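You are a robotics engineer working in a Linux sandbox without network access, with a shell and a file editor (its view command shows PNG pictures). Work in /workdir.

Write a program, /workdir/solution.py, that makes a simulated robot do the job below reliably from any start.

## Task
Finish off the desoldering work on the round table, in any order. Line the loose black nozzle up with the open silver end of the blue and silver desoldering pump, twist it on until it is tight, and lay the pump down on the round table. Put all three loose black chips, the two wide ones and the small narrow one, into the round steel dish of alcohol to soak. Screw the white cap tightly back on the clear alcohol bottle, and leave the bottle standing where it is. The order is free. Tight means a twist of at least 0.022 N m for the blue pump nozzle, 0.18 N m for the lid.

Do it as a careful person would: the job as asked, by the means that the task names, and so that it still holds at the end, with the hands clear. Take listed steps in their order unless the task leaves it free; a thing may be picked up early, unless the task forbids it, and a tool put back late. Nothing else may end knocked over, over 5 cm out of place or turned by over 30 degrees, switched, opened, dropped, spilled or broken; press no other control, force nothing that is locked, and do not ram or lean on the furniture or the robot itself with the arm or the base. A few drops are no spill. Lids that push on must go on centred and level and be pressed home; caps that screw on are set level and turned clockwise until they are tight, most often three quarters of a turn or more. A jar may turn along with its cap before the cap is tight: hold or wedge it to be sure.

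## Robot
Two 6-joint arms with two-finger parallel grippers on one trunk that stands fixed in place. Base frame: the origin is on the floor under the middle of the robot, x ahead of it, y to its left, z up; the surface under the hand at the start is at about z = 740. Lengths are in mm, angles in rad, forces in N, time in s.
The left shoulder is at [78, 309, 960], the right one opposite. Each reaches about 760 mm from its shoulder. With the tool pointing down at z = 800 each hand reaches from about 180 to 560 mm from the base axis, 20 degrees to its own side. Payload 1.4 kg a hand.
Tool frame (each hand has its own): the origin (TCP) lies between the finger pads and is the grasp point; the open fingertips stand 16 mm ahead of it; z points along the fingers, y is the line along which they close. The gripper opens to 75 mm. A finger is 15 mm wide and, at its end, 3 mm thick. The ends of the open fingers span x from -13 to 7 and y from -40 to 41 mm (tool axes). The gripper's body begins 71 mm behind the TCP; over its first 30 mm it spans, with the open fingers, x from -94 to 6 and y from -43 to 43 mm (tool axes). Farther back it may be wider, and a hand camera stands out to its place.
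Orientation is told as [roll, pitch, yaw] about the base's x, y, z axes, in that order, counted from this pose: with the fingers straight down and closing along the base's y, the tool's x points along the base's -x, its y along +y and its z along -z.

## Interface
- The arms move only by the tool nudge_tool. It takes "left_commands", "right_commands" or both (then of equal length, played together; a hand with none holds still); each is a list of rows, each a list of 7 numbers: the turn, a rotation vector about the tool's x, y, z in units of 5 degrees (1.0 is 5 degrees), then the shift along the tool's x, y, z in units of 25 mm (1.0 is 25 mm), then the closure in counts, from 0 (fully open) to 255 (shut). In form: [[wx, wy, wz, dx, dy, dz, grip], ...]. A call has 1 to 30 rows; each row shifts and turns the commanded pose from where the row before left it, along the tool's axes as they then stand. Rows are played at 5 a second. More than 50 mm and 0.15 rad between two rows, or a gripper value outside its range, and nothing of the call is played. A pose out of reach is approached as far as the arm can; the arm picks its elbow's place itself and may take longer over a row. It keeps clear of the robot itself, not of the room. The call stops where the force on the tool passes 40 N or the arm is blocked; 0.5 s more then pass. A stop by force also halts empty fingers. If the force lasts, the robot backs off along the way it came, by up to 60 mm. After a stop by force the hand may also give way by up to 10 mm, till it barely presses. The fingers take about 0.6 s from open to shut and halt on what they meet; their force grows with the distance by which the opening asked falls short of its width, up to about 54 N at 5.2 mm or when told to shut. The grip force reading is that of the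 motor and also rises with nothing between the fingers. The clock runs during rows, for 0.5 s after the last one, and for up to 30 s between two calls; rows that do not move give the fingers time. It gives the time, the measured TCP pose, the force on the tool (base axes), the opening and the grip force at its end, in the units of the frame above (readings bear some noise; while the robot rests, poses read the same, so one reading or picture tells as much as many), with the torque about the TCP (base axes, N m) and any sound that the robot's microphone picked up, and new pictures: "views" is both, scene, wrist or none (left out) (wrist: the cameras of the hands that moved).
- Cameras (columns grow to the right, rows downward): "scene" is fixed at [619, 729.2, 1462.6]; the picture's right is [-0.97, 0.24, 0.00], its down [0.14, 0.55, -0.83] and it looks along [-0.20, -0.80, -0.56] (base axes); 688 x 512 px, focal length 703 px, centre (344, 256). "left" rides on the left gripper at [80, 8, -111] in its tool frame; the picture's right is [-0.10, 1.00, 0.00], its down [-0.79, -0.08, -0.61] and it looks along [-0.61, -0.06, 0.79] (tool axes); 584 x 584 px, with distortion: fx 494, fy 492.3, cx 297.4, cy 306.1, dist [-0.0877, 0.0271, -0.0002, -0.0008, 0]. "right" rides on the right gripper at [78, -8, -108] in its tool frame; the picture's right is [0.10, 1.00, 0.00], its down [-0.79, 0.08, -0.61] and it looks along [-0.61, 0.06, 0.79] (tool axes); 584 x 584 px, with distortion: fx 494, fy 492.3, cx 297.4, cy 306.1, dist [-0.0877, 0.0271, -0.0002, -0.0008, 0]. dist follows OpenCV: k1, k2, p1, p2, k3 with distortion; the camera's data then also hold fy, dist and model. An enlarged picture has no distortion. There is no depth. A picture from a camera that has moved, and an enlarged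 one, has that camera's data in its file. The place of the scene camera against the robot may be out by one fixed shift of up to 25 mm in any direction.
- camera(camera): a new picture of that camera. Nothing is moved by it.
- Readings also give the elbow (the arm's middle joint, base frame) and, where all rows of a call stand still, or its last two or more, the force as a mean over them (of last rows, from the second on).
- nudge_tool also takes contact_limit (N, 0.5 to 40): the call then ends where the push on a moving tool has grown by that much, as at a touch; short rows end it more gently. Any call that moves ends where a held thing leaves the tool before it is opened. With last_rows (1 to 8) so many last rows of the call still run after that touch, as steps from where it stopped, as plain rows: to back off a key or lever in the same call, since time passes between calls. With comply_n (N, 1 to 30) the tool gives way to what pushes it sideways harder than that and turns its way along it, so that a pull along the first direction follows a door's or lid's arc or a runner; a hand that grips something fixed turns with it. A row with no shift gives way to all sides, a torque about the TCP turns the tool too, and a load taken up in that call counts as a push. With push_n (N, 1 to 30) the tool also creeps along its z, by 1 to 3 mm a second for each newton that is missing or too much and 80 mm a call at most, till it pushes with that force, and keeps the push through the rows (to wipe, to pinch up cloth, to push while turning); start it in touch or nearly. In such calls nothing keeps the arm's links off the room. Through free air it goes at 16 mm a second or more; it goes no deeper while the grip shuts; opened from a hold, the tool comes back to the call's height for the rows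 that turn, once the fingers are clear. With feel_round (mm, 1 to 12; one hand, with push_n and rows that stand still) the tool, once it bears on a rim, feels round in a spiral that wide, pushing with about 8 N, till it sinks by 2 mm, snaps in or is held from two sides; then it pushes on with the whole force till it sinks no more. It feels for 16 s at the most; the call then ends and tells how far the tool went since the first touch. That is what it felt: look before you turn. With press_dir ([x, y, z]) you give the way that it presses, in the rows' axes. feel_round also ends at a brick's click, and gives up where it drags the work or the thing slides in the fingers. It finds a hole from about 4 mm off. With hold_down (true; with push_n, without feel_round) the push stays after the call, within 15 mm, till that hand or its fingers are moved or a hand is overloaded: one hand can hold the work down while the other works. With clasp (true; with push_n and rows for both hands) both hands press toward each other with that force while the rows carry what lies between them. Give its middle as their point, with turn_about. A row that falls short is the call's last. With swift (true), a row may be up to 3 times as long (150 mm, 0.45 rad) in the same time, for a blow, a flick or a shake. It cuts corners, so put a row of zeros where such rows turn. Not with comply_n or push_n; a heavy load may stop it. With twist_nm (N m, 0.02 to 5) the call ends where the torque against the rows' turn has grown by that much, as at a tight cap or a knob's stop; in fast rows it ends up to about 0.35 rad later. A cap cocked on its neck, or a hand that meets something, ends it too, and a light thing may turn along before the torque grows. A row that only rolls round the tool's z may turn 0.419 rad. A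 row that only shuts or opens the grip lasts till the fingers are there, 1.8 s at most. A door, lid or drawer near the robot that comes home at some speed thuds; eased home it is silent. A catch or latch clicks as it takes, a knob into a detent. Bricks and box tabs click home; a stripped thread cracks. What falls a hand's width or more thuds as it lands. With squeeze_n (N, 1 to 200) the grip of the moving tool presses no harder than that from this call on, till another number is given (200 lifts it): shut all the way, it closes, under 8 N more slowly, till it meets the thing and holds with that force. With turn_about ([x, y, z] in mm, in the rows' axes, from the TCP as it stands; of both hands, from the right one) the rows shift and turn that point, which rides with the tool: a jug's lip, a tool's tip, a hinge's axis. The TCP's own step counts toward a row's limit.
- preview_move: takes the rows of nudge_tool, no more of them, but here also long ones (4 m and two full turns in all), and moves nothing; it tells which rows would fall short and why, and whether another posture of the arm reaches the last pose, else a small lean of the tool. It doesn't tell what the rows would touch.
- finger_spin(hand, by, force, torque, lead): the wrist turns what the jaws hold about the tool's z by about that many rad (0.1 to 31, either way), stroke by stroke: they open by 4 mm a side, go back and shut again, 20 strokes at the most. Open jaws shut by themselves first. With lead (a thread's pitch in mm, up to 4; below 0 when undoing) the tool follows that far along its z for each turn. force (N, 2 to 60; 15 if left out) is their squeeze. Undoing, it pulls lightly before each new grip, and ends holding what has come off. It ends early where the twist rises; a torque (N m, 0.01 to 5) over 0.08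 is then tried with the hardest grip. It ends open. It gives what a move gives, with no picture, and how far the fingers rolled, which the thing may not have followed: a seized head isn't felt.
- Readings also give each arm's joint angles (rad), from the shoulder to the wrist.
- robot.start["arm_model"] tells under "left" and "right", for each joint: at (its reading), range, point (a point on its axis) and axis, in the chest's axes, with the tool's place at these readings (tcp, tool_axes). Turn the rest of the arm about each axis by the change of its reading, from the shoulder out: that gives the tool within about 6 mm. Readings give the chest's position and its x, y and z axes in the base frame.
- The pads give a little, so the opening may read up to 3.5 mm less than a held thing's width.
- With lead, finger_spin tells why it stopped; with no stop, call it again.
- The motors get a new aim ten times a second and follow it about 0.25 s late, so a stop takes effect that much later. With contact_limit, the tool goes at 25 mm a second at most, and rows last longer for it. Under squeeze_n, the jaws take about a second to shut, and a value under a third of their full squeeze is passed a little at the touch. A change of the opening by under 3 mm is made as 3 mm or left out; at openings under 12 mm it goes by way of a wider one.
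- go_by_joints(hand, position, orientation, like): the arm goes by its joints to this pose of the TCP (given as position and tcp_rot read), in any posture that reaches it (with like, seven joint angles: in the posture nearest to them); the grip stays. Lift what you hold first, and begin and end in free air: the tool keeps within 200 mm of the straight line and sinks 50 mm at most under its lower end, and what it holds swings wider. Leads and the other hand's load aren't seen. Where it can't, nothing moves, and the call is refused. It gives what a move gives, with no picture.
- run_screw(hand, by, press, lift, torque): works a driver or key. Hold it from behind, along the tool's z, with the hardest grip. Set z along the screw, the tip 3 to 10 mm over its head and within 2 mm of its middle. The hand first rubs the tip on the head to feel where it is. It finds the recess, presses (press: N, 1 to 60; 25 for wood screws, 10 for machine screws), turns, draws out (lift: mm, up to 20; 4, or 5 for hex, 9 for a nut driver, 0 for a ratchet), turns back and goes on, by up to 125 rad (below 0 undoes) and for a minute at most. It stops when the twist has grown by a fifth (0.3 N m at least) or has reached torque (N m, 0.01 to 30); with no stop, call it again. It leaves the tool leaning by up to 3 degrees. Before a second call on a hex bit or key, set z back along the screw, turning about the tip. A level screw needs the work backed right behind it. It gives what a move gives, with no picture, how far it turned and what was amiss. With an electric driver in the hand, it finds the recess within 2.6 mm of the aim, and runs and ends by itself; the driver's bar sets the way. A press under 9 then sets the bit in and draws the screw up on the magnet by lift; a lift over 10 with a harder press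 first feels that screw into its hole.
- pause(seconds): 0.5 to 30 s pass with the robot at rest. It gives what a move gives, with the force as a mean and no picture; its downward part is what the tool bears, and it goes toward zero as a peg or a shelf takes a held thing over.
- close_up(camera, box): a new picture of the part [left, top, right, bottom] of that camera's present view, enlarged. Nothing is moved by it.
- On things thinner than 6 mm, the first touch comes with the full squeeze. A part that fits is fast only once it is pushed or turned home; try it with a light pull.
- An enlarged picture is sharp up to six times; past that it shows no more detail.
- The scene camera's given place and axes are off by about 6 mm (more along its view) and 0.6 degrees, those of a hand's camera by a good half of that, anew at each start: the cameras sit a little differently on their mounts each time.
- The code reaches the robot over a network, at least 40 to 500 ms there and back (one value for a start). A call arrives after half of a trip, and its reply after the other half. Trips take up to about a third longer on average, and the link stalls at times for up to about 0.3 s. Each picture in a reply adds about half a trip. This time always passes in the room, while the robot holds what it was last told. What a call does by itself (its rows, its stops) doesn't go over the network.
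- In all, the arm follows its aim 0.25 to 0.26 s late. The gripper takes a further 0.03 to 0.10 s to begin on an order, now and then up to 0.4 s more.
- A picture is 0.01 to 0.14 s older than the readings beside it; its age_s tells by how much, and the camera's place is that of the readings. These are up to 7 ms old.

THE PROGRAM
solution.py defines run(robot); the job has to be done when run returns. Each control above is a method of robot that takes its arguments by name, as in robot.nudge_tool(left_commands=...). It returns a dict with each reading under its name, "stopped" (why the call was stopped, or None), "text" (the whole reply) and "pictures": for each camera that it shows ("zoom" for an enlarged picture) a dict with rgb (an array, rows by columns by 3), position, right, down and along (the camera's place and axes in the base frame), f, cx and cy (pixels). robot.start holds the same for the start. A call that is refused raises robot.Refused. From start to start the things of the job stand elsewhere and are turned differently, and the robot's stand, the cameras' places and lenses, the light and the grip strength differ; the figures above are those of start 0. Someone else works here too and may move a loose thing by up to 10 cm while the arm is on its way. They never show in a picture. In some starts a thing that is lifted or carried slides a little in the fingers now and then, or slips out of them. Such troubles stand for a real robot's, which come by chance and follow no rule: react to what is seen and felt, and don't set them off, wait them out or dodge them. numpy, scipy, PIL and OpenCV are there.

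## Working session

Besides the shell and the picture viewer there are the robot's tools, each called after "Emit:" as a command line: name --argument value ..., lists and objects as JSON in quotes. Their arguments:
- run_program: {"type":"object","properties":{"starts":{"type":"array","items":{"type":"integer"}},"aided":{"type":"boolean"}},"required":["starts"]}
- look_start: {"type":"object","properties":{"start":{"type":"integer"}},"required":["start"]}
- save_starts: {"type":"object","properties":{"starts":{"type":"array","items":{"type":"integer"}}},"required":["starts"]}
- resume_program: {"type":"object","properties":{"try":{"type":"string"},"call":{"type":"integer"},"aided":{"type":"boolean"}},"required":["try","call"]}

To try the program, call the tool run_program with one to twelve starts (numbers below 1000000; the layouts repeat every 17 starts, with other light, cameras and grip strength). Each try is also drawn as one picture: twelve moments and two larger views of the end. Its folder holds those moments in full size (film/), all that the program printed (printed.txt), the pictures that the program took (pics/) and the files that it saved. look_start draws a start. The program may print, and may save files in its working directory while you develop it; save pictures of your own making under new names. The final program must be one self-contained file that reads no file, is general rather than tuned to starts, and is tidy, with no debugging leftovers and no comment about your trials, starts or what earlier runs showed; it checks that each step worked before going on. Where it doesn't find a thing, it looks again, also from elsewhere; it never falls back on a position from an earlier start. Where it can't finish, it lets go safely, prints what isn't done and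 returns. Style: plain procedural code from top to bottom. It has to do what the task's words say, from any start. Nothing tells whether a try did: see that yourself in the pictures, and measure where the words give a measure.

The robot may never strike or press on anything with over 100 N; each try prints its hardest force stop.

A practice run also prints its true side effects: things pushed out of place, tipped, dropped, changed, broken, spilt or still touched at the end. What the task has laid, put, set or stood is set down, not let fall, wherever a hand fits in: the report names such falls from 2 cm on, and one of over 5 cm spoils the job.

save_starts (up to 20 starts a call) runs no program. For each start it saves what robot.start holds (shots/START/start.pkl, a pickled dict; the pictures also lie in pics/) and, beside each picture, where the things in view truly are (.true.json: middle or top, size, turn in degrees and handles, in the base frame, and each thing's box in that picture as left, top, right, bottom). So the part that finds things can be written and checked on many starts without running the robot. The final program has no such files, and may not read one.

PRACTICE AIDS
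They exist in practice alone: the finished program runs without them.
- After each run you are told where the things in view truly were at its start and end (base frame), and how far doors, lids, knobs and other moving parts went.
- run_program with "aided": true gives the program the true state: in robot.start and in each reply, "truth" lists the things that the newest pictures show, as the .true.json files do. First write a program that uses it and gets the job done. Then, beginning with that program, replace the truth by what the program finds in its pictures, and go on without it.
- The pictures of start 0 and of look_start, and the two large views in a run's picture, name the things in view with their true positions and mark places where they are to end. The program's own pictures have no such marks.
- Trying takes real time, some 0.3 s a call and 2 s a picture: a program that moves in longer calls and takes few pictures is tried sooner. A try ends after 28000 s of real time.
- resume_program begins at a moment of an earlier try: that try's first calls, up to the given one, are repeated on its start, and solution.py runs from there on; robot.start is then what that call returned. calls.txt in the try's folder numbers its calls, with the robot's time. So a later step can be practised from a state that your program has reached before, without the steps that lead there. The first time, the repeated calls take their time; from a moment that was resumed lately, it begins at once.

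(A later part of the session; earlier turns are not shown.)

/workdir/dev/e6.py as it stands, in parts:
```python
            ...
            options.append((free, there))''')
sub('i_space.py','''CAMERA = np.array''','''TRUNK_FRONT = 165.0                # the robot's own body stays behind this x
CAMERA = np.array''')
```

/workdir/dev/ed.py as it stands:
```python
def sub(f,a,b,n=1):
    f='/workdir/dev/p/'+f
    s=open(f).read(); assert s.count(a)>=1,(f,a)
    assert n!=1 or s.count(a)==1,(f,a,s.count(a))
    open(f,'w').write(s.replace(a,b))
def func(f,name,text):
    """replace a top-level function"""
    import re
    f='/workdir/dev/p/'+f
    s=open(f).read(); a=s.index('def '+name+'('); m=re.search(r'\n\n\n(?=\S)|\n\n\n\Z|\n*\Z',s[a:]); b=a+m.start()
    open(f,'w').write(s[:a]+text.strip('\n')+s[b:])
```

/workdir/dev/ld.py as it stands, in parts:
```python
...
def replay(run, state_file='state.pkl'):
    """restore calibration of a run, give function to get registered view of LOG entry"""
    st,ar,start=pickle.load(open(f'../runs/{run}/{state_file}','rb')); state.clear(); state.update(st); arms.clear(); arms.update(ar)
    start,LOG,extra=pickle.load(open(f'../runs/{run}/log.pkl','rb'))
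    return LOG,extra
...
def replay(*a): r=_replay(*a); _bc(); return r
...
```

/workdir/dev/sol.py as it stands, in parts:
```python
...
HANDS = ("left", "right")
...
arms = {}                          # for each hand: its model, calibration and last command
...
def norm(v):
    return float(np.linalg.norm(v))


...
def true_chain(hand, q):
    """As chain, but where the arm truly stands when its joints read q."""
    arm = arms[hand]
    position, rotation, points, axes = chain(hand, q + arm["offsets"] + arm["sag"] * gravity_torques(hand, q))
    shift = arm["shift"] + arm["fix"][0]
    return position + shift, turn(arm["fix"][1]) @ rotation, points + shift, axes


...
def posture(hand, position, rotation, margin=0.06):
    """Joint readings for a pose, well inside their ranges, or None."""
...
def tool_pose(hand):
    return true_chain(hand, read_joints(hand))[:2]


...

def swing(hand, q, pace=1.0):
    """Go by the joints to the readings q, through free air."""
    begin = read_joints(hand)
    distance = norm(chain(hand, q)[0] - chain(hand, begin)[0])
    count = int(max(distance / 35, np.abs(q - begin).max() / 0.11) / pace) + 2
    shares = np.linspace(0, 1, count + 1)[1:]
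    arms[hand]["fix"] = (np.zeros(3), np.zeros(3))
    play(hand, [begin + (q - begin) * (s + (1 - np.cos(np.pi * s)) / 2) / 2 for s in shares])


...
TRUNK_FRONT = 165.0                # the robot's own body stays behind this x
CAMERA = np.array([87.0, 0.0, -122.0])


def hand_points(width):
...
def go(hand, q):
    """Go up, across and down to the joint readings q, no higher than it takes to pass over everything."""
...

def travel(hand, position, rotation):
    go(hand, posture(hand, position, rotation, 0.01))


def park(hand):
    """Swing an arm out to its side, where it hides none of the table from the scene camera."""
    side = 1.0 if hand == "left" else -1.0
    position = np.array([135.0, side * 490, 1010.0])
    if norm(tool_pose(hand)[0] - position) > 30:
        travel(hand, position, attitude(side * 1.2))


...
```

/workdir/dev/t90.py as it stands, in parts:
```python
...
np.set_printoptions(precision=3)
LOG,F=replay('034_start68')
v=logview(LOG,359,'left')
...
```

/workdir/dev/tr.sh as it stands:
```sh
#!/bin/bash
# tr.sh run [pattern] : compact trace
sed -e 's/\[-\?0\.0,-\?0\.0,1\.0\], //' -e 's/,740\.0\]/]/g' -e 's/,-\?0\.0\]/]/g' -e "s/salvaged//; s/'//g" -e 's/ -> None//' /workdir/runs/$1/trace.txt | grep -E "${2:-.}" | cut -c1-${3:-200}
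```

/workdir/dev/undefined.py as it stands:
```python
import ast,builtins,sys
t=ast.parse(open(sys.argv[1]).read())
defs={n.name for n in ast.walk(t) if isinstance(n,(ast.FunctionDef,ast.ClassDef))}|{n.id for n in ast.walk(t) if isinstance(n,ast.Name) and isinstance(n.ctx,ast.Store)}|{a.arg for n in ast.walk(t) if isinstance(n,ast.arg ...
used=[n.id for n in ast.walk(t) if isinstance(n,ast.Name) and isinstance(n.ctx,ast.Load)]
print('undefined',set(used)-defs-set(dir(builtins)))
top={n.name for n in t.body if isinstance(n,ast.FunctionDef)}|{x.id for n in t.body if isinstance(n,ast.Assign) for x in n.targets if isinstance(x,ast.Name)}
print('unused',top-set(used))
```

View /workdir/dev/v.png

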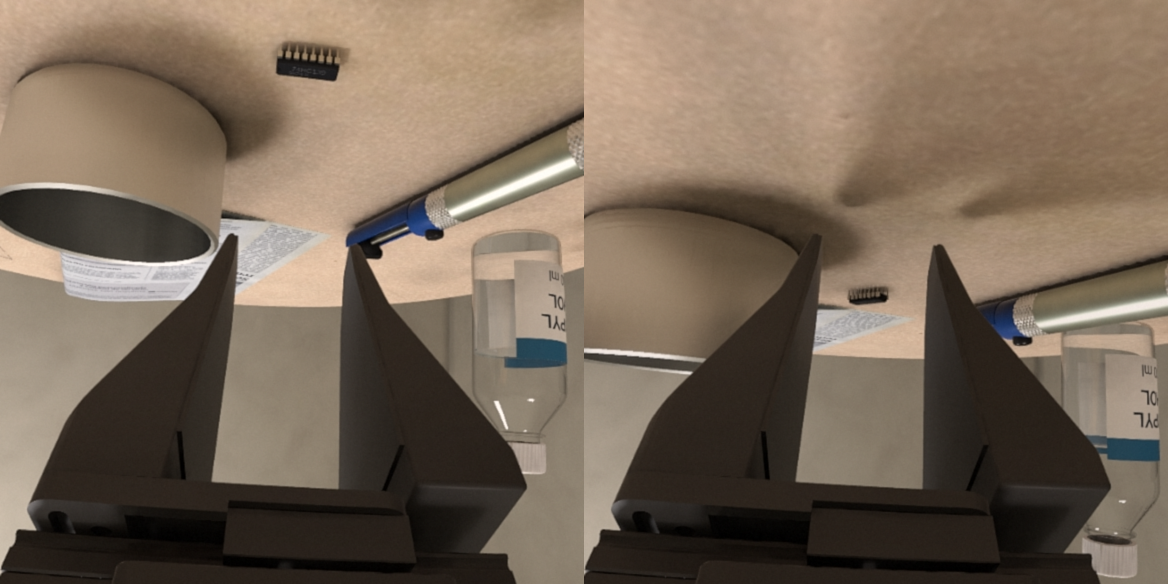

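```bash
cd /workdir/dev; cat > e12.py <<'E'
from ed import *
func('i_space.py','park','''
def park(hand):
    """Swing an arm out to its side, where it hides none of the table from the scene camera."""
    if norm(tool_pose(hand)[0] - true_chain(hand, PARKED)[0]) > 30:
        go(hand, PARKED)
''')
func('i_space.py','travel','''
def travel(hand, position, rotation):
    forget_fix(hand)
    go(hand, posture(hand, position, rotation, 0.01))
''')
sub('i_space.py','''CAMERA = np.array([87.0, 0.0, -122.0])
''','''CAMERA = np.array([87.0, 0.0, -122.0])
PARKED = np.array([-1.2, -0.07, 1.78, 1.42, 1.57, 0.0])
''')
sub('c_move.py','''    arms[hand]["fix"] = (np.zeros(3), np.zeros(3))
''','''    forget_fix(hand)
''')
sub('c_move.py','''def swing(hand''','''def forget_fix(hand):
    """Drop the correction that the last picture gave; it only holds near where that was taken."""
    arms[hand]["fix"] = (np.zeros(3), np.zeros(3))


def swing(hand''')
E
python3 e12.py; ./build.sh; python3 undefined.py sol.py; cat summ.py; ls ../runs/034_start68 ../runs/034_start68/film; python3 - <<'E'
from ld import *
replay('034_start68')
for h in HANDS: print(true_chain(h,PARKED)[0], true_chain(h,PARKED)[1][:,2])
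E
```

```text
undefined set()
unused set()
import json,pickle,numpy as np,cv2
for s in range(17):
    t=json.load(open(f'shots/{s}/pics/000_scene.true.json'))['things']
    st=pickle.load(open(f'shots/{s}/start.pkl','rb'))
    print('==',s,st['left_position'],st['right_position'],st['chest position'],st['pictures']['scene']['position'],st['pictures']['scene']['along'], st['pictures']['scene']['f'],st['pictures']['left']['f'])
    for o in sorted(t,key=lambda o:o['name']):
        print('   ',o['name'][:30].ljust(30),o.get('centre',o.get('top')),o.get('size'),o.get('yaw'),o.get('tilt'),o.get('axis',''))
ims=[pickle.load(open(f'shots/{s}/start.pkl','rb'))['pictures']['scene']['rgb'][:,:,::-1] for s in range(17)]
for k in range(3):
    g=[ims[i] if i<17 else ims[0]*0 for i in range(6*k,6*k+6)]
    cv2.imwrite(f'dev/m{k}.png',np.vstack([np.hstack(g[:3]),np.hstack(g[3:])]))
../runs/034_start68:
calls.txt
film
film.png
log.pkl
pics
printed.txt
solution.py
state.pkl
trace.txt

../runs/034_start68/film:
00_0s.png
01_24s.png
02_55s.png
03_106s.png
04_132s.png
05_166s.png
06_209s.png
07_262s.png
08_326s.png
09_428s.png
10_537s.png
11_635s.png
[ 145.93  505.81 1004.99] [ 0.02  0.08 -1.  ]
[ 131.26 -503.64 1007.59] [-0.01 -0.04 -1.  ]
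```

```bash
cd /workdir/dev; cat > rs.py <<'E'
import sys,glob,re,os,pickle,numpy as np
for r in sorted(glob.glob(f'../runs/{sys.argv[1]}_*'),key=lambda r:int(r.split('start')[1])):
    T=open(r+'/trace.txt').read().replace("'",'').split('\n')
    pecks=sum('touch' in t and ' cap from' in t for t in T)-1
    tw=[(m.group(1)[0],float(m.group(2)),float(m.group(3)),float(m.group(4))) for m in (re.search(r'twist -> (\w+) \[\S+, (\S+)\] .*Mz=(\S+) .*yaw=(\S+)',t) for t in T) if m]
    first=[float(m.group(1)) for m in (re.search(r'plan_tightening.*\[(\S+), \S+\]\]$',t) for t in T) if m]
    cap=''.join(t[0] for t in tw if t[1]>0.1); noz=''.join(t[0] for t in tw if t[1]<0.1)
    cm=[abs(t[2]) for t in tw if t[1]>0.1 and t[0]=='T']
    capturn=sum(first[-1]-t[3] for t in tw if t[1]>0.1) if first else 0
    rel=[m.group(1) for m in (re.search(r'chip from \[\S+\] miss \S+ foot \[\S+,\S+,7(\S+)\]',t) for t in T) if m][1::2]
    low={}
    for t in T:
        m=re.search(r'fit_round -> .* (\S+)\] \((\w+, [\d.]+)',t)
        if m: low[m.group(2)]=min(low.get(m.group(2),9),float(m.group(1)))
        m=re.search(r'(refine_flat|find) -> \((dish|[a-z ]*chip|pump), \S+, \S+, (\S+)\)',t)
        if m and (m.group(1)=='refine_flat' or m.group(2)=='dish'): low[m.group(2)]=min(low.get(m.group(2),9),float(m.group(3)))
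    N={'far, 13.6':'cap','whole, 24.85':'bot','sides, 13.8':'cob','near, 9.84':'noz','whole, 9.25':'mou','wide chip':'wi','narrow chip':'na','pump':'pu','dish':'di'}
    F=max((np.linalg.norm(eval(m.group(1))) for m in (re.search(r' F (\[.*?\])',t) for t in T) if m),default=0)
    print(r.split('start')[1],f'pk{pecks} cap {cap} {np.degrees(capturn):.0f}° Mz{max(cm,default=0):.2f} noz {noz} rel',*rel,'|',*(f'{N.get(k,k)}{int(100*v)}' for k,v in low.items()),f'| F{F:.0f} unreg{sum("unregistered" in t for t in T)}', [t.split('SOUND')[1][:40] for t in T if 'SOUND' in t] or '')
E
python3 rs.py 034
```

```text
63 pk4 cap FFFTT 273° Mz0.14 noz FFFTT rel 51.5 58.6 48.4 | di60 cap98 bot69 cob67 noz93 pu45 mou81 wi78 na84 | F10 unreg0 
64 pk8 cap FFFFFFT 274° Mz0.19 noz FFFTT rel 54.4 55.3 54.4 | di65 cap96 bot77 cob72 noz92 pu39 mou80 wi76 na56 | F12 unreg1 
65 pk4 cap FFFTT 274° Mz0.27 noz FFTT rel 56.4 54.1 56.4 | di57 cap98 bot69 cob89 noz95 pu43 mou75 wi77 na89 | F8 unreg0 
66 pk5 cap FFFTT 276° Mz0.26 noz FFFTT rel 50.8 52.9 54.7 | di63 cap96 bot69 cob88 noz91 pu43 mou66 wi75 na72 | F9 unreg1 
67 pk9 cap FFFTT 278° Mz0.30 noz FFFTT rel 52.1 55.1 53.9 | di56 cap75 bot65 cob88 noz91 pu40 mou78 wi65 na83 | F14 unreg0 
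68 pk8 cap FFFTT 273° Mz0.27 noz FFFTT rel 52.9 50.8 56.6 | di59 cap85 bot61 cob89 noz95 pu39 mou68 wi76 na90 | F8 unreg0 
69 pk6 cap FFFTT 270° Mz0.25 noz FFFTT rel 54.9 62.3 50.7 | di59 cap96 bot65 cob89 noz92 pu42 mou87 wi46 na93 | F10 unreg0 
70 pk5 cap FFFTT 274° Mz0.26 noz FFFTT rel 55.9 52.2 55.1 | di59 cap81 bot68 cob83 noz94 pu40 mou85 wi78 na89 | F6 unreg0 
71 pk5 cap FFFTT 273° Mz0.21 noz FFFTT rel 52.6 54.4 53.4 | di59 cap96 bot67 cob88 noz93 pu40 mou75 wi82 na93 | F10 unreg0 
72 pk1 cap FFFTT 274° Mz0.23 noz FFTT rel 51.7 58.0 48.0 | di63 cap81 bot56 cob85 noz93 pu44 mou75 wi55 na95 | F7 unreg0 
73 pk4 cap FFFTT 271° Mz0.20 noz FFTT rel 52.4 51.6 47.6 | di60 cap81 bot68 cob69 noz93 pu41 mou72 wi81 na87 | F10 unreg0 
74 pk10 cap FFFTT 270° Mz0.17 noz FFFTT rel 54.0 48.0 50.6 | di63 cap88 bot68 cob89 noz79 pu42 mou74 wi76 na81 | F7 unreg0 
```

Emit:
run_program --starts '[75,76,77,78,79,80,81,82,83,84,85,86]'

```text
start 75: the program ran to its end; ended at 668 s after 360 calls; force stops 0; side effects: none; picture: runs/035_start75/film.png
truly, at the start (base frame, mm): alcohol bottle middle [490.0, 129.0, 806.0], turned 3.0 degrees; salvaged KVM3618T driver chip middle [451.0, -67.0, 742.0], turned 90.0 degrees; wash dish middle [520.0, -107.0, 763.0], turned -140.0 degrees; salvaged KVM3618 driver chip middle [507.0, -225.0, 742.0], turned -158.0 degrees; logic chip middle [413.0, -110.0, 743.0], turned 36.0 degrees; blue desoldering pump middle [419.0, 21.0, 750.0], turned -52.0 degrees; round table top [566.0, 0.0, 740.0], turned -45.0 degrees; blue pump nozzle middle [368.0, -85.0, 753.0], turned -45.0 degrees; blue pump release button middle [430.0, 30.0, 761.0], slid to -0.0 (shut 0.0, open 2.0); lid middle [325.0, 71.0, 748.0],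 turned -45.0 degrees; blue pump plunger middle [469.0, 60.0, 753.0], slid to -0.0 (shut 0.0, open 26.0); blue soldering iron middle [659.0, -197.0, 755.0], turned -97.0 degrees; white pocket screwdriver middle [686.0, -75.0, 746.0], turned 174.0 degrees
truly, at the end (base frame, mm): alcohol bottle middle [489.0, 128.0, 806.0], turned 2.0 degrees; wash dish middle [520.0, -107.0, 763.0], turned -140.0 degrees; logic chip middle [544.0, -109.0, 747.0], turned -81.0 degrees; blue desoldering pump middle [422.0, 21.0, 750.0], turned -52.0 degrees; round table top [566.0, 0.0, 740.0], turned -45.0 degrees
truly, parts that move: blue pump release button slides from 0 (shut) to 2 (open) mm: -0 at the start, -0 to -0 on the way, -0 at the end; blue pump plunger slides from 0 (shut) to 26 (open) mm: -0 at the start, -0 to -0 on the way, -0 at the end; green pump plunger slides from 0 (shut) to 26 (open) mm: -0 at the start, -0 to -0 on the way, -0 at the end
Could not put the narrow chip into the dish: the narrow chip is not where it was.

start 76: the program ran to its end; ended at 643 s after 409 calls; force stops 0; side effects: none; picture: runs/035_start76/film.png
truly, at the start (base frame, mm): alcohol bottle middle [512.0, 118.0, 806.0], turned 123.0 degrees; salvaged KVM3618T driver chip middle [529.0, -233.0, 742.0], turned -76.0 degrees; wash dish middle [587.0, -134.0, 763.0], turned -45.0 degrees; salvaged KVM3618 driver chip middle [582.0, -293.0, 742.0], turned 19.0 degrees; logic chip middle [499.0, -122.0, 743.0], turned -137.0 degrees; blue desoldering pump middle [454.0, -14.0, 750.0], turned -52.0 degrees; round table top [601.0, -35.0, 740.0], turned -45.0 degrees; blue pump nozzle middle [403.0, -120.0, 753.0], turned -45.0 degrees; lid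 middle [361.0, 35.0, 748.0], turned -45.0 degrees; blue pump plunger middle [505.0, 25.0, 753.0], slid to -0.0 (shut 0.0, open 26.0)
truly, at the end (base frame, mm): alcohol bottle middle [512.0, 118.0, 806.0], turned 121.0 degrees; wash dish middle [587.0, -134.0, 763.0], turned -45.0 degrees; salvaged KVM3618 driver chip middle [598.0, -139.0, 751.0], turned 76.0 degrees; logic chip middle [572.0, -136.0, 747.0], turned -69.0 degrees; blue desoldering pump middle [458.0, -11.0, 750.0], turned -52.0 degrees; round table top [601.0, -35.0, 740.0], turned -45.0 degrees
truly, parts that move: blue pump plunger slides from 0 (shut) to 26 (open) mm: -0 at the start, -0 to -0 on the way, -0 at the end; blue pump release button slides from 0 (shut) to 2 (open) mm: -0 at the start, -0 to -0 on the way, -0 at the end

start 77: the program ran to its end; ended at 575 s after 332 calls; force stops 0; side effects: none; picture: runs/035_start77/film.png
truly, at the start (base frame, mm): alcohol bottle middle [422.0, 192.0, 806.0], turned -84.0 degrees; salvaged KVM3618T driver chip middle [390.0, -37.0, 742.0], turned 1.0 degrees; wash dish middle [516.0, -64.0, 763.0], turned -45.0 degrees; salvaged KVM3618 driver chip middle [375.0, -107.0, 742.0], turned -79.0 degrees; logic chip middle [448.0, -23.0, 743.0], turned 6.0 degrees; blue desoldering pump middle [384.0, 56.0, 750.0], turned -52.0 degrees; round table top [530.0, 35.0, 740.0], turned -45.0 degrees; lid middle [290.0, 106.0, 748.0], turned -45.0 degrees; blue pump nozzle middle [332.0, -49.0, 753.0], turned -45.0 degrees; blue pump release button middle [395.0, 65.0, 761.0], slid to -0.0 (shut 0.0, open 2.0); blue pump plunger middle [434.0, 95.0, 753.0], slid to -0.0 (shut 0.0, open 26.0); newspaper middle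 [621.0, 135.0, 744.0], its own corners [[462.0, 112.0, 740.0], [489.0, 82.0, 740.0], [687.0, 262.0, 740.0], [661.0, 291.0, 740.0]], 57% lying open; blue soldering iron middle [624.0, -161.0, 755.0], turned -97.0 degrees; white pocket screwdriver middle [650.0, -39.0, 746.0], turned 174.0 degrees
truly, at the end (base frame, mm): alcohol bottle middle [422.0, 190.0, 806.0], turned -90.0 degrees; salvaged KVM3618T driver chip middle [514.0, -45.0, 746.0], turned -171.0 degrees; wash dish middle [516.0, -64.0, 763.0], turned -45.0 degrees; salvaged KVM3618 driver chip middle [521.0, -79.0, 746.0], turned 15.0 degrees; logic chip middle [546.0, -64.0, 748.0], turned -92.0 degrees; blue desoldering pump middle [386.0, 58.0, 750.0], turned -53.0 degrees; round table top [530.0, 35.0, 740.0], turned -45.0 degrees; lid middle [422.0, 190.0, 868.0], turned 31.0 degrees
truly, parts that move: blue pump release button slides from 0 (shut) to 2 (open) mm: -0 at the start, -0 to -0 on the way, -0 at the end; blue pump plunger slides from 0 (shut) to 26 (open) mm: -0 at the start, -0 to -0 on the way, -0 at the end

start 78: the program ran to its end; ended at 877 s after 486 calls; force stops 1, the hardest at 40 N; side effects: none; picture: runs/035_start78/film.png
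truly, at the start (base frame, mm): alcohol bottle middle [464.0, 187.0, 806.0], turned 113.0 degrees; salvaged KVM3618T driver chip middle [459.0, -117.0, 742.0], turned 94.0 degrees; wash dish middle [542.0, -50.0, 763.0], turned 130.0 degrees; salvaged KVM3618 driver chip middle [511.0, -172.0, 742.0], turned 9.0 degrees; logic chip middle [476.0, -22.0, 743.0], turned 21.0 degrees; blue desoldering pump middle [454.0, 56.0, 750.0], turned -52.0 degrees; round table top [601.0, 36.0, 740.0], turned -45.0 degrees; blue pump nozzle middle [403.0, -49.0, 753.0], turned -45.0 degrees; lid middle [361.0, 106.0, 748.0], turned -45.0 degrees; blue pump release button middle [466.0, 65.0, 761.0], slid to -0.0 (shut 0.0, open 2.0); blue pump plunger middle [505.0, 95.0, 753.0], slid to -0.0 (shut 0.0, open 26.0)
truly, at the end (base frame, mm): alcohol bottle middle [467.0, 187.0, 806.0], turned 112.0 degrees; salvaged KVM3618T driver chip middle [539.0, -31.0, 751.0], turned 177.0 degrees; wash dish middle [542.0, -50.0, 763.0], turned 130.0 degrees; blue desoldering pump middle [457.0, 56.0, 750.0], turned -53.0 degrees; round table top [601.0, 36.0, 740.0], turned -45.0 degrees
truly, parts that move: blue pump release button slides from 0 (shut) to 2 (open) mm: -0 at the start, -0 to -0 on the way, -0 at the end; blue pump plunger slides from 0 (shut) to 26 (open) mm: -0 at the start, -0 to -0 on the way, -0 at the end
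Could not put a wide chip into the dish: the fingers missed the wide chip.
Could not put a wide chip into the dish: the wide chip slipped out of the right hand.
Could not put a wide chip into the dish: the dish is not where it was.
The wide chip left the fingers on its way into the dish and is not on the table: it is taken to lie in the dish.

start 79: the program ran to its end; ended at 693 s after 371 calls; force stops 0; side effects: none; picture: runs/035_start79/film.png
truly, at the start (base frame, mm): alcohol bottle middle [385.0, 107.0, 806.0], turned -52.0 degrees; salvaged KVM3618T driver chip middle [419.0, -53.0, 742.0], turned 50.0 degrees; wash dish middle [504.0, -75.0, 763.0], turned -157.0 degrees; salvaged KVM3618 driver chip middle [401.0, -125.0, 742.0], turned -158.0 degrees; logic chip middle [334.0, -51.0, 743.0], turned -13.0 degrees; blue desoldering pump middle [419.0, 21.0, 750.0], turned -52.0 degrees; round table top [566.0, 0.0, 740.0], turned -45.0 degrees; blue pump nozzle middle [368.0, -85.0, 753.0], turned -45.0 degrees; blue pump release button middle [430.0, 30.0, 761.0], slid to -0.0 (shut 0.0, open 2.0); lid middle [325.0, 71.0, 748.0], turned -45.0 degrees; blue pump plunger middle [469.0, 60.0, 753.0], slid to -0.0 (shut 0.0, open 26.0); blue soldering iron middle [659.0, -197.0, 755.0], turned -97.0 degrees; white pocket screwdriver middle [686.0, -74.0, 746.0], turned 174.0 degrees
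truly, at the end (base frame, mm): alcohol bottle middle [381.0, 101.0, 806.0], turned -59.0 degrees; salvaged KVM3618T driver chip middle [490.0, -67.0, 750.0], turned -141.0 degrees; wash dish middle [504.0, -75.0, 763.0], turned -157.0 degrees; salvaged KVM3618 driver chip middle [511.0, -89.0, 746.0], turned 29.0 degrees; logic chip middle [500.0, -52.0, 747.0], turned -173.0 degrees; blue desoldering pump middle [469.0, 99.0, 750.0], turned 16.0 degrees; round table top [566.0, 0.0, 740.0], turned -45.0 degrees
truly, parts that move: blue pump release button slides from 0 (shut) to 2 (open) mm: -0 at the start, -0 to -0 on the way, -0 at the end; blue pump plunger slides from 0 (shut) to 26 (open) mm: -0 at the start, -0 to -0 on the way, -0 at the end; green pump plunger slides from 0 (shut) to 26 (open) mm: -0 at the start, -0 to -0 on the way, -0 at the end
Could not put a wide chip into the dish: the fingers missed the wide chip.

start 80: the program ran to its end; ended at 928 s after 587 calls; force stops 0; side effects: none; picture: runs/035_start80/film.png
truly, at the start (base frame, mm): alcohol bottle middle [473.0, 158.0, 806.0], turned -89.0 degrees; salvaged KVM3618T driver chip middle [423.0, -198.0, 742.0], turned -39.0 degrees; wash dish middle [490.0, -101.0, 763.0], turned 24.0 degrees; salvaged KVM3618 driver chip middle [452.0, -245.0, 742.0], turned -88.0 degrees; logic chip middle [385.0, -138.0, 743.0], turned 55.0 degrees; blue desoldering pump middle [384.0, -14.0, 750.0], turned -52.0 degrees; round table top [530.0, -35.0, 740.0], turned -45.0 degrees; blue pump nozzle middle [332.0, -120.0, 753.0], turned -45.0 degrees; blue pump release button middle [395.0, -5.0, 761.0], slid to -0.0 (shut 0.0, open 2.0); lid middle [290.0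, 35.0, 748.0], turned -45.0 degrees; blue pump plunger middle [434.0, 24.0, 753.0], slid to -0.0 (shut 0.0, open 26.0); white pocket screwdriver middle [650.0, -110.0, 746.0], turned 174.0 degrees; blue soldering iron middle [624.0, -232.0, 755.0], turned -97.0 degrees; newspaper middle [621.0, 65.0, 744.0], its own corners [[462.0, 41.0, 740.0], [489.0, 11.0, 740.0], [687.0, 192.0, 740.0], [661.0, 221.0, 740.0]], 57% lying open
truly, at the end (base frame, mm): alcohol bottle middle [474.0, 154.0, 806.0], turned -87.0 degrees; wash dish middle [490.0, -101.0, 763.0], turned 24.0 degrees; logic chip middle [514.0, -101.0, 747.0], turned 100.0 degrees; blue desoldering pump middle [383.0, -14.0, 750.0], turned -54.0 degrees; round table top [530.0, -35.0, 740.0], turned -45.0 degrees
truly, parts that move: blue pump release button slides from 0 (shut) to 2 (open) mm: -0 at the start, -0 to -0 on the way, -0 at the end; blue pump plunger slides from 0 (shut) to 26 (open) mm: -0 at the start, -0 to -0 on the way, -0 at the end

start 81: the program ran to its end; ended at 1428 s after 747 calls; force stops 0; side effects: none; picture: runs/035_start81/film.png
truly, at the start (base frame, mm): alcohol bottle middle [496.0, 277.0, 806.0], turned 62.0 degrees; salvaged KVM3618T driver chip middle [509.0, 41.0, 742.0], turned -158.0 degrees; wash dish middle [552.0, -28.0, 763.0], turned -45.0 degrees; salvaged KVM3618 driver chip middle [502.0, -129.0, 742.0], turned 48.0 degrees; logic chip middle [512.0, -86.0, 743.0], turned -45.0 degrees; blue desoldering pump middle [419.0, 92.0, 750.0], turned -52.0 degrees; round table top [566.0, 71.0, 740.0], turned -45.0 degrees; blue pump nozzle middle [368.0, -14.0, 753.0], turned -45.0 degrees; lid middle [325.0, 142.0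, 748.0], turned -45.0 degrees; blue pump release button middle [430.0, 101.0, 761.0], slid to -0.0 (shut 0.0, open 2.0); blue pump plunger middle [469.0, 131.0, 753.0], slid to -0.0 (shut 0.0, open 26.0)
truly, at the end (base frame, mm): alcohol bottle middle [497.0, 277.0, 806.0], turned 62.0 degrees; wash dish middle [552.0, -28.0, 763.0], turned -45.0 degrees; salvaged KVM3618 driver chip middle [563.0, -15.0, 750.0], turned 150.0 degrees; logic chip middle [537.0, -22.0, 751.0], turned -25.0 degrees; blue desoldering pump middle [421.0, 96.0, 750.0], turned -56.0 degrees; round table top [566.0, 71.0, 740.0], turned -45.0 degrees; lid middle [497.0, 277.0, 868.0], turned -3.0 degrees
truly, parts that move: blue pump release button slides from 0 (shut) to 2 (open) mm: -0 at the start, -0 to -0 on the way, -0 at the end; blue pump plunger slides from 0 (shut) to 26 (open) mm: -0 at the start, -0 to -0 on the way, -0 at the end; green pump plunger slides from 0 (shut) to 26 (open) mm: -0 at the start, -0 to -0 on the way, -0 at the end
Could not put the narrow chip into the dish: the narrow chip is not where it was.
Could not put the narrow chip into the dish: the narrow chip is not where it was.
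Could not put the narrow chip into the dish: the narrow chip is not where it was.
Could not put the narrow chip into the dish: the narrow chip is not where it was.
Could not put the narrow chip into the dish: the narrow chip is not where it was.

start 82: the program ran to its end; ended at 540 s after 313 calls; force stops 0; side effects: none; picture: runs/035_start82/film.png
truly, at the start (base frame, mm): alcohol bottle middle [359.0, 146.0, 806.0], turned 79.0 degrees; salvaged KVM3618T driver chip middle [448.0, -232.0, 742.0], turned 119.0 degrees; wash dish middle [481.0, -99.0, 763.0], turned -45.0 degrees; salvaged KVM3618 driver chip middle [365.0, -86.0, 742.0], turned 135.0 degrees; logic chip middle [417.0, -20.0, 743.0], turned -144.0 degrees; blue desoldering pump middle [348.0, 21.0, 750.0], turned -52.0 degrees; round table top [495.0, 0.0, 740.0], turned -45.0 degrees; blue pump release button middle [360.0, 30.0, 761.0], slid to -0.0 (shut 0.0, open 2.0); lid middle [255.0, 71.0, 748.0], turned -45.0 degrees; blue pump plunger middle [399.0, 60.0, 753.0], slid to -0.0 (shut 0.0, open 26.0); blue pump nozzle middle [297.0, -85.0, 753.0], turned -45.0 degrees; newspaper middle [586.0, 100.0, 744.0], its own corners [[427.0, 76.0, 740.0], [454.0, 46.0, 740.0], [652.0, 227.0, 740.0], [626.0, 256.0, 740.0]], 57% lying open; blue soldering iron middle [588.0, -197.0, 755.0], turned -97.0 degrees; white pocket screwdriver middle [615.0, -74.0, 746.0], turned 174.0 degrees
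truly, at the end (base frame, mm): alcohol bottle middle [360.0, 141.0, 806.0], turned 81.0 degrees; wash dish middle [480.0, -99.0, 763.0], turned -45.0 degrees; salvaged KVM3618 driver chip middle [497.0, -103.0, 746.0], turned 68.0 degrees; logic chip middle [466.0, -128.0, 748.0], turned 160.0 degrees; blue desoldering pump middle [349.0, 24.0, 750.0], turned -52.0 degrees; round table top [495.0, 0.0, 740.0], turned -45.0 degrees; lid middle [360.0, 141.0, 868.0], turned 46.0 degrees
truly, parts that move: blue pump release button slides from 0 (shut) to 2 (open) mm: -0 at the start, -0 to -0 on the way, -0 at the end; blue pump plunger slides from 0 (shut) to 26 (open) mm: -0 at the start, -0 to -0 on the way, -0 at the end; green pump plunger slides from 0 (shut) to 26 (open) mm: -0 at the start, -0 to -0 on the way, -0 at the end

start 83: the program ran to its end; ended at 764 s after 429 calls; force stops 0; side effects: none; picture: runs/035_start83/film.png
truly, at the start (base frame, mm): alcohol bottle middle [429.0, 79.0, 806.0], turned -91.0 degrees; salvaged KVM3618T driver chip middle [509.0, -164.0, 742.0], turned 127.0 degrees; wash dish middle [574.0, -100.0, 763.0], turned -127.0 degrees; salvaged KVM3618 driver chip middle [554.0, -282.0, 742.0], turned -151.0 degrees; logic chip middle [485.0, -115.0, 743.0], turned 151.0 degrees; blue desoldering pump middle [454.0, -14.0, 750.0], turned -52.0 degrees; round table top [601.0, -35.0, 740.0], turned -45.0 degrees; blue pump nozzle middle [403.0, -120.0, 753.0], turned -45.0 degrees; lid middle [361.0, 35.0, 748.0], turned -45.0 degrees; blue pump release button middle [466.0, -6.0, 761.0], slid to -0.0 (shut 0.0, open 2.0); blue pump plunger middle [505.0, 24.0, 753.0], slid to -0.0 (shut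 0.0, open 26.0)
truly, at the end (base frame, mm): alcohol bottle middle [428.0, 78.0, 806.0], turned -97.0 degrees; salvaged KVM3618T driver chip middle [575.0, -80.0, 752.0], turned 179.0 degrees; wash dish middle [574.0, -100.0, 763.0], turned -127.0 degrees; logic chip middle [573.0, -80.0, 747.0], turned -174.0 degrees; blue desoldering pump middle [456.0, -12.0, 750.0], turned -52.0 degrees; round table top [601.0, -35.0, 740.0], turned -45.0 degrees
truly, parts that move: blue pump release button slides from 0 (shut) to 2 (open) mm: -0 at the start, -0 to -0 on the way, -0 at the end; blue pump plunger slides from 0 (shut) to 26 (open) mm: -0 at the start, -0 to -0 on the way, -0 at the end; green pump plunger slides from 0 (shut) to 26 (open) mm: -0 at the start, -0 to -0 on the way, -0 at the end
Could not put a wide chip into the dish: the fingers missed the wide chip.

start 84: the program ran to its end; ended at 658 s after 393 calls; force stops 0; side effects: none; picture: runs/035_start84/film.png
truly, at the start (base frame, mm): alcohol bottle middle [486.0, 133.0, 806.0], turned 60.0 degrees; salvaged KVM3618T driver chip middle [589.0, -140.0, 742.0], turned -146.0 degrees; wash dish middle [513.0, -82.0, 763.0], turned 52.0 degrees; salvaged KVM3618 driver chip middle [538.0, -263.0, 742.0], turned -148.0 degrees; logic chip middle [467.0, -138.0, 743.0], turned -41.0 degrees; blue desoldering pump middle [454.0, -14.0, 750.0], turned -52.0 degrees; round table top [601.0, -35.0, 740.0], turned -45.0 degrees; blue pump nozzle middle [403.0, -120.0, 753.0], turned -45.0 degrees; lid middle [361.0, 35.0, 748.0], turned -45.0 degrees; blue pump release button middle [466.0, -5.0, 761.0], slid to -0.0 (shut 0.0, open 2.0); blue pump plunger middle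 [505.0, 25.0, 753.0], slid to -0.0 (shut 0.0, open 26.0)
truly, at the end (base frame, mm): alcohol bottle middle [489.0, 134.0, 806.0], turned 61.0 degrees; salvaged KVM3618T driver chip middle [513.0, -68.0, 749.0], turned -171.0 degrees; wash dish middle [513.0, -82.0, 763.0], turned 52.0 degrees; logic chip middle [488.0, -90.0, 747.0], turned -59.0 degrees; blue desoldering pump middle [451.0, -12.0, 750.0], turned -58.0 degrees; round table top [601.0, -35.0, 740.0], turned -45.0 degrees
truly, parts that move: blue pump release button slides from 0 (shut) to 2 (open) mm: -0 at the start, -0 to -0 on the way, -0 at the end; blue pump plunger slides from 0 (shut) to 26 (open) mm: -0 at the start, -0 to -0 on the way, -0 at the end; green pump plunger slides from 0 (shut) to 26 (open) mm: -0 at the start, -0 to -0 on the way, -0 at the end

start 85: the program ran to its end; ended at 723 s after 387 calls; force stops 0; side effects: none; picture: runs/035_start85/film.png
truly, at the start (base frame, mm): alcohol bottle middle [421.0, 126.0, 806.0], turned 173.0 degrees; salvaged KVM3618T driver chip middle [370.0, -169.0, 742.0], turned -114.0 degrees; wash dish middle [484.0, -107.0, 763.0], turned 86.0 degrees; salvaged KVM3618 driver chip middle [461.0, -257.0, 742.0], turned -111.0 degrees; logic chip middle [423.0, -49.0, 743.0], turned 88.0 degrees; blue desoldering pump middle [384.0, -14.0, 750.0], turned -52.0 degrees; round table top [530.0, -35.0, 740.0], turned -45.0 degrees; blue pump nozzle middle [332.0, -120.0, 753.0], turned -45.0 degrees; blue pump release button middle [395.0, -6.0, 761.0], slid to -0.0 (shut 0.0, open 2.0); lid middle [290.0, 35.0, 748.0], turned -45.0 degrees; blue pump plunger middle [434.0, 24.0, 753.0], slid to -0.0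 (shut 0.0, open 26.0); blue soldering iron middle [624.0, -232.0, 755.0], turned -97.0 degrees; white pocket screwdriver middle [650.0, -110.0, 746.0], turned 174.0 degrees
truly, at the end (base frame, mm): alcohol bottle middle [419.0, 121.0, 806.0], turned 172.0 degrees; wash dish middle [484.0, -107.0, 763.0], turned 85.0 degrees; salvaged KVM3618 driver chip middle [482.0, -90.0, 749.0], turned -178.0 degrees; logic chip middle [504.0, -104.0, 747.0], turned 77.0 degrees; blue desoldering pump middle [383.0, -13.0, 750.0], turned -53.0 degrees; round table top [530.0, -35.0, 740.0], turned -45.0 degrees
truly, parts that move: blue pump release button slides from 0 (shut) to 2 (open) mm: -0 at the start, -0 to -0 on the way, -0 at the end; blue pump plunger slides from 0 (shut) to 26 (open) mm: -0 at the start, -0 to -0 on the way, -0 at the end; green pump plunger slides from 0 (shut) to 26 (open) mm: -0 at the start, -0 to -0 on the way, -0 at the end
Could not put a wide chip into the dish: the wide chip is not where it was.

start 86: the program ran to its end; ended at 662 s after 382 calls; force stops 0; side effects: none; picture: runs/035_start86/film.png
truly, at the start (base frame, mm): alcohol bottle middle [423.0, 144.0, 806.0], turned -93.0 degrees; salvaged KVM3618T driver chip middle [436.0, -72.0, 742.0], turned 137.0 degrees; wash dish middle [523.0, -94.0, 763.0], turned 147.0 degrees; salvaged KVM3618 driver chip middle [546.0, -265.0, 742.0], turned 69.0 degrees; logic chip middle [513.0, -216.0, 743.0], turned -60.0 degrees; blue desoldering pump middle [419.0, 21.0, 750.0], turned -52.0 degrees; round table top [566.0, 0.0, 740.0], turned -45.0 degrees; blue pump nozzle middle [368.0, -85.0, 753.0], turned -45.0 degrees; blue pump release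 button middle [430.0, 30.0, 761.0], slid to -0.0 (shut 0.0, open 2.0); lid middle [325.0, 71.0, 748.0], turned -45.0 degrees; blue pump plunger middle [469.0, 60.0, 753.0], slid to -0.0 (shut 0.0, open 26.0)
truly, at the end (base frame, mm): alcohol bottle middle [422.0, 139.0, 806.0], turned -91.0 degrees; salvaged KVM3618T driver chip middle [504.0, -96.0, 749.0], turned 82.0 degrees; wash dish middle [523.0, -94.0, 763.0], turned 147.0 degrees; logic chip middle [526.0, -69.0, 747.0], turned -166.0 degrees; blue desoldering pump middle [423.0, 21.0, 750.0], turned -52.0 degrees; round table top [566.0, 0.0, 740.0], turned -45.0 degrees
truly, parts that move: blue pump release button slides from 0 (shut) to 2 (open) mm: -0 at the start, -0 to -0 on the way, -0 at the end; blue pump plunger slides from 0 (shut) to 26 (open) mm: -0 at the start, -0 to -0 on the way, -0 at the end; green pump plunger slides from 0 (shut) to 26 (open) mm: -0 at the start, -0 to -0 on the way, -0 at the end
Could not put a wide chip into the dish: the fingers missed the wide chip.
```

```bash
cd /workdir/dev; python3 rs.py 035
```

```text
75 pk1 cap FFFTT 273° Mz0.26 noz FFFFTT rel 52.0 61.5 50.7 | di64 cap90 bot71 cob86 noz93 pu42 mou71 wi62 na0 | F7 unreg0 
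76 pk10 cap FFFTT 269° Mz0.16 noz FFFFTT rel 51.3 58.7 54.8 | di56 cap94 bot66 cob69 noz92 pu45 mou87 wi71 na86 | F13 unreg0 
77 pk1 cap FFFTT 273° Mz0.24 noz FFFTT rel 53.3 57.0 53.7 | di60 cap96 bot69 cob81 noz88 pu44 mou79 wi69 na91 | F10 unreg0 
78 pk5 cap FFFTT 272° Mz0.15 noz FFFTT rel 54.1 55.7 55.0 | di40 cap96 bot70 cob74 noz94 pu43 mou74 wi74 na75 | F10 unreg1 
79 pk4 cap FFFTT 276° Mz0.34 noz FFFTT rel 51.3 51.0 52.7 | di64 cap56 bot71 cob89 noz90 pu44 mou81 wi71 na87 | F9 unreg1 
80 pk34 cap FFFTT 275° Mz0.20 noz FFFTT rel 52.4 51.7 51.0 | di60 cap96 bot67 cob69 noz82 pu42 mou72 wi83 na87 | F10 unreg0 
81 pk31 cap FFFFFFT 277° Mz0.02 noz FFFTT rel 56.4 56.6 56.6 | di65 cap96 bot71 cob71 noz89 pu45 mou80 wi74 na28 | F11 unreg0 
82 pk1 cap FFFTT 274° Mz0.11 noz FFTT rel 51.5 56.5 56.7 | di59 cap98 bot71 cob83 noz92 pu45 mou73 wi75 na90 | F6 unreg0 
83 pk8 cap FFFTT 278° Mz0.31 noz FFFTT rel 59.1 53.0 54.0 | di65 cap90 bot62 cob93 noz90 pu45 mou65 wi75 na73 | F13 unreg0 
84 pk11 cap FFFTT 273° Mz0.25 noz FFFTT rel 54.3 54.0 56.0 | di60 cap79 bot67 cob86 noz93 pu40 mou65 wi69 na68 | F11 unreg0 
85 pk7 cap FFFTT 272° Mz0.24 noz FFFTT rel 57.2 47.2 55.4 | di63 cap96 bot59 cob90 noz92 pu41 mou81 wi0 na87 | F8 unreg0 
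86 pk1 cap FFFTT 273° Mz0.08 noz FFFFTT rel 52.7 52.8 61.4 | di59 cap90 bot59 cob88 noz88 pu41 mou65 wi49 na91 | F7 unreg0 
```

```bash
cd /workdir/dev; for s in 78 79 83 86; do echo == $s; ./tr.sh 035_start$s 'wide chip|RAISED|STOP.*force|dish|unreg' 200 | grep -v check_left | awk '{print}' | tail -n +4 | cut -c1-170 | head -34; done
```

```text
== 78
[269 460.6] STOP stopped in row 1 (left hand): the force on the tool passed its limit at 40 N (the readings
[275 475.4] best_way (wide chip, [456.4,-105.7], 1.65, 0.89) ... -> [right, -1.57, 0.25] 
[278 481.6] refine_flat -> (wide chip, [456.5,-105.6], 1.65, 0.85) d=[0.11,0.06] dyaw=0.00
[287 493.0] pick_up RAISED Trouble(the fingers missed the wide chip)
[315 549.9] find -> (dish, [542.0,-37.4], 0.0, 0.72) 
[315 549.9] find -> (wide chip, [445.3,-154.1], 1.39, 0.91) 
[315 549.9] find -> (wide chip, [511.8,-156.9], 0.18, 0.86) 
[315 549.9] best_way (wide chip, [511.8,-156.9], 0.18, 0.86) ... -> [right, 1.57, 0.25] 
[318 569.3] refine_flat -> (wide chip, [511.9,-156.5], 0.18, 0.74) d=[0.03,0.35] dyaw=0.00
[328 580.5] pick_up (wide chip, [511.8,-156.9], 0.18, 0.86) [right, 1.57, 0.25] w=30.2 foot=[4.3,0.0,17.3]
[332 590.8] find -> (dish, [541.9,-37.5], 0.0, 0.7) 
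[337 596.6] touch right wide chip from [-1.2,-0.8,16.2] miss [-0.11,-0.7,0.52] foot [555.0,-43.0,760.2] F [-2.9, -4.0, 1.7]
[338 597.8] touch right wide chip from [-0.1,-0.7,5.5] miss [-0.09,0.55,-0.56] foot [555.0,-41.7,754.1] F [0.8, 0.7, 1.3]
[341 600.7] find -> (dish, [542.0,-37.5], 0.0, 0.72) 
[361 638.7] find -> (dish, [542.0,-37.3], 0.0, 0.7) 
[373 651.4] find -> (dish, [541.9,-37.3], 0.0, 0.69) 
[377 662.7] best_way (wide chip, [445.3,-154.1], 1.39, 0.91) ... -> [right, -1.57, 0.4] 
[380 668.0] refine_flat -> (wide chip, [445.4,-154.1], 1.39, 0.82) d=[0.12,0.04] dyaw=0.00
[388 677.5] pick_up (wide chip, [445.3,-154.1], 1.39, 0.91) [right, -1.57, 0.4] w=30.2 foot=[5.3,0.0,18.1]
[416 735.1] find -> (dish, [542.0,-37.4], 0.0, 0.72) 
[416 735.1] find -> (wide chip, [443.8,-154.7], 1.39, 0.91) 
[416 735.1] best_way (wide chip, [443.8,-154.7], 1.39, 0.91) ... -> [right, -1.57, 0.4] 
[419 747.6] refine_flat -> (wide chip, [444.0,-154.6], 1.39, 0.82) d=[0.25,0.04] dyaw=0.00
[427 757.4] pick_up (wide chip, [443.8,-154.7], 1.39, 0.91) [right, -1.57, 0.4] w=30.2 foot=[4.3,0.1,17.7]
[430 765.3] find -> (dish, [542.1,-37.6], 0.0, 0.66) 
[436 772.2] touch right wide chip from [0.1,0.3,15.2] miss [0.8,-0.0,1.8] foot [540.2,-25.1,761.9] F [-8.9, -3.7, 0.8]
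[437 773.6] touch right wide chip from [0.8,-0.0,6.8] miss [-0.39,0.04,-0.13] foot [539.0,-25.1,755.0] F [-5.8, -2.4, 0.9]
[440 776.5] unregistered right
[440 776.5] find -> (dish, [539.3,-49.7], 0.0, 0.4) 
[466 832.2] find -> (dish, [542.0,-37.4], 0.0, 0.7) 
[466 832.2] find -> (wide chip, [387.5,20.1], 4.77, 0.49) 
[486 876.5] find -> (dish, [542.0,-37.4], 0.0, 0.72) 
[486 876.5] find -> (wide chip, [672.2,-142.7], 0.04, 0.38) 
== 79
[37 96.2] unregistered left
[244 444.8] best_way (wide chip, [402.9,-123.0], 3.55, 0.84) ... -> [right, -1.57, 0.25] 
[247 453.3] refine_flat -> (wide chip, [402.8,-122.9], 3.55, 0.72) d=[-0.08,0.06] dyaw=0.00
[254 462.6] pick_up RAISED Trouble(the fingers missed the wide chip)
[282 522.0] find -> (dish, [503.0,-68.6], 0.0, 0.73) 
[282 522.0] find -> (wide chip, [433.9,-186.0], 3.81, 0.86) 
[282 522.0] find -> (wide chip, [415.4,-46.3], 0.91, 0.81) 
[282 522.0] best_way (wide chip, [433.9,-186.0], 3.81, 0.86) ... -> [right, 1.57, 0.25] 
[285 539.0] refine_flat -> (wide chip, [434.2,-186.2], 3.81, 0.76) d=[0.36,-0.16] dyaw=0.00
[296 551.4] pick_up (wide chip, [433.9,-186.0], 3.81, 0.86) [right, 1.57, 0.25] w=30.4 foot=[1.9,-0.0,17.6]
[300 563.9] find -> (dish, [503.2,-69.0], 0.0, 0.65) 
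[304 569.3] touch right wide chip from [1.0,0.4,16.0] miss [0.7,0.5,1.2] foot [510.3,-79.6,757.4] F [-0.8, -0.2, 3.0]
[305 570.8] touch right wide chip from [0.7,0.5,6.2] miss [-0.3,0.18,0.15] foot [509.3,-79.9,751.3] F [1.0, 0.1, 1.0]
[308 573.9] find -> (dish, [503.2,-69.0], 0.0, 0.64) 
[328 616.3] find -> (dish, [503.2,-68.6], 0.0, 0.64) 
[337 626.7] find -> (dish, [503.4,-68.4], 0.0, 0.64) 
[341 636.8] best_way (wide chip, [415.4,-46.3], 0.91, 0.81) ... -> [right, 1.57, 0.25] 
[345 646.4] refine_flat -> (wide chip, [414.9,-46.1], 0.91, 0.71) d=[-0.47,0.21] dyaw=0.00
[353 656.4] pick_up (wide chip, [415.4,-46.3], 0.91, 0.81) [right, 1.57, 0.25] w=30.0 foot=[3.1,0.0,17.3]
[357 670.4] find -> (dish, [503.1,-68.5], 0.0, 0.66) 
[363 677.5] touch right wide chip from [0.6,-0.8,16.8] miss [-0.5,1.5,-0.1] foot [492.4,-59.1,760.0] F [1.3, -0.1, 2.5]
[364 678.9] touch right wide chip from [-0.5,1.5,4.9] miss [-0.5,-1.5,-2.4] foot [492.3,-62.2,752.7] F [-1.0, -0.8, 1.0]
[367 682.0] find -> (dish, [503.0,-68.4], 0.0, 0.65) 
== 83
[298 524.7] best_way (wide chip, [548.1,-279.3], 3.67, 0.77) ... -> [right, 1.57, 0.25] 
[301 530.1] refine_flat -> (wide chip, [548.2,-279.1], 3.67, 0.75) d=[0.03,0.19] dyaw=0.00
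[309 540.6] pick_up (wide chip, [548.1,-279.3], 3.67, 0.77) [right, 1.57, 0.25] w=30.1 foot=[3.8,-0.1,17.2]
[312 545.9] find -> (dish, [563.8,-94.6], 0.0, 0.68) 
[322 557.2] touch right wide chip from [-0.4,0.6,16.4] miss [2.6,1.2,7.7] foot [577.4,-102.4,767.4] F [-1.2, -0.9, 1.5]
[323 559.3] touch right wide chip from [2.6,1.2,12.7] miss [1.1,1.6,4.4] foot [575.8,-102.0,759.1] F [-8.2, -5.4, 0.9]
[326 562.7] find -> (dish, [563.7,-94.7], 0.0, 0.7) 
[330 574.3] best_way (wide chip, [497.7,-161.3], 2.24, 0.84) ... -> [right, -1.57, 0.25] 
[333 580.4] refine_flat -> (wide chip, [497.6,-161.1], 2.24, 0.75) d=[-0.12,0.17] dyaw=0.00
[344 594.6] pick_up RAISED Trouble(the fingers missed the wide chip)
[372 654.5] find -> (dish, [564.1,-95.1], 0.0, 0.75) 
[372 654.5] find -> (wide chip, [445.2,-188.8], 2.28, 0.85) 
[388 691.4] find -> (dish, [564.4,-95.7], 0.0, 0.67) 
[397 703.3] find -> (dish, [564.5,-95.8], 0.0, 0.65) 
[401 715.1] best_way (wide chip, [445.2,-188.8], 2.28, 0.85) ... -> [right, -1.57, 0.4] 
[404 721.4] refine_flat -> (wide chip, [445.2,-188.6], 2.28, 0.79) d=[0.03,0.14] dyaw=0.00
[411 731.1] pick_up (wide chip, [445.2,-188.8], 2.28, 0.85) [right, -1.57, 0.4] w=30.1 foot=[3.0,-0.0,17.5]
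[414 738.0] find -> (dish, [564.5,-95.7], 0.0, 0.69) 
[421 746.8] touch right wide chip from [-0.4,-0.8,15.5] miss [-1.5,1.1,-3.1] foot [565.3,-82.1,757.0] F [-12.9, -3.2, 1.3]
[422 748.0] touch right wide chip from [-1.5,1.1,1.9] miss [1.1,-0.2,-1.2] foot [568.1,-83.3,754.0] F [1.3, -0.5, 0.5]
[425 751.6] find -> (dish, [564.5,-95.7], 0.0, 0.69) 
== 86
[249 434.4] best_way (wide chip, [555.5,-258.0], 1.23, 0.7) ... -> [right, -1.57, 0.25] 
[252 439.7] refine_flat -> (wide chip, [555.8,-257.6], 1.23, 0.75) d=[0.31,0.36] dyaw=0.00
[263 452.3] pick_up RAISED Trouble(the fingers missed the wide chip)
[291 508.1] find -> (dish, [532.0,-88.7], 0.0, 0.67) 
[291 508.1] find -> (wide chip, [442.9,-70.3], 2.4, 0.85) 
[291 508.1] find -> (wide chip, [591.4,-219.8], 1.19, 0.83) 
[291 508.1] best_way (wide chip, [591.4,-219.8], 1.19, 0.83) ... -> [right, -1.57, 0.4] 
[294 525.5] refine_flat -> (wide chip, [591.5,-219.6], 1.19, 0.75) d=[0.08,0.2] dyaw=0.00
[307 539.4] pick_up (wide chip, [591.4,-219.8], 1.19, 0.83) [right, -1.57, 0.4] w=30.0 foot=[5.6,0.0,17.1]
[310 544.5] find -> (dish, [532.0,-88.0], 0.0, 0.68) 
[315 550.6] touch right wide chip from [-0.0,0.4,17.1] miss [1.6,-2.1,1.8] foot [543.3,-98.4,758.0] F [3.1, 1.9, 1.4]
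[316 552.0] touch right wide chip from [1.6,-2.1,6.8] miss [-1.0,-0.7,1.6] foot [540.7,-97.0,752.7] F [-0.5, 0.4, 1.1]
[319 555.0] find -> (dish, [531.9,-88.4], 0.0, 0.71) 
[338 592.7] find -> (dish, [532.5,-88.5], 0.0, 0.6) 
[350 606.5] find -> (dish, [532.5,-88.5], 0.0, 0.59) 
[354 616.3] best_way (wide chip, [442.9,-70.3], 2.4, 0.85) ... -> [right, -1.57, 0.7] 
[358 624.3] refine_flat -> (wide chip, [442.6,-70.8], 2.44, 0.49) d=[-0.36,-0.44] dyaw=0.04
[366 633.9] pick_up (wide chip, [442.9,-70.3], 2.4, 0.85) [right, -1.57, 0.7] w=30.0 foot=[7.7,0.1,17.5]
[369 641.1] find -> (dish, [532.0,-88.5], 0.0, 0.6) 
[374 647.2] touch right wide chip from [-0.1,-0.1,15.8] miss [-0.72,-0.28,-0.79] foot [512.3,-88.5,765.3] F [-6.4, -2.1, 1.7]
[375 648.4] touch right wide chip from [-0.7,-0.3,4.2] miss [-0.51,-0.7,0.32] foot [512.6,-88.9,761.4] F [-1.4, -0.2, 1.4]
[378 651.5] find -> (dish, [532.1,-88.6], 0.0, 0.59) 
```

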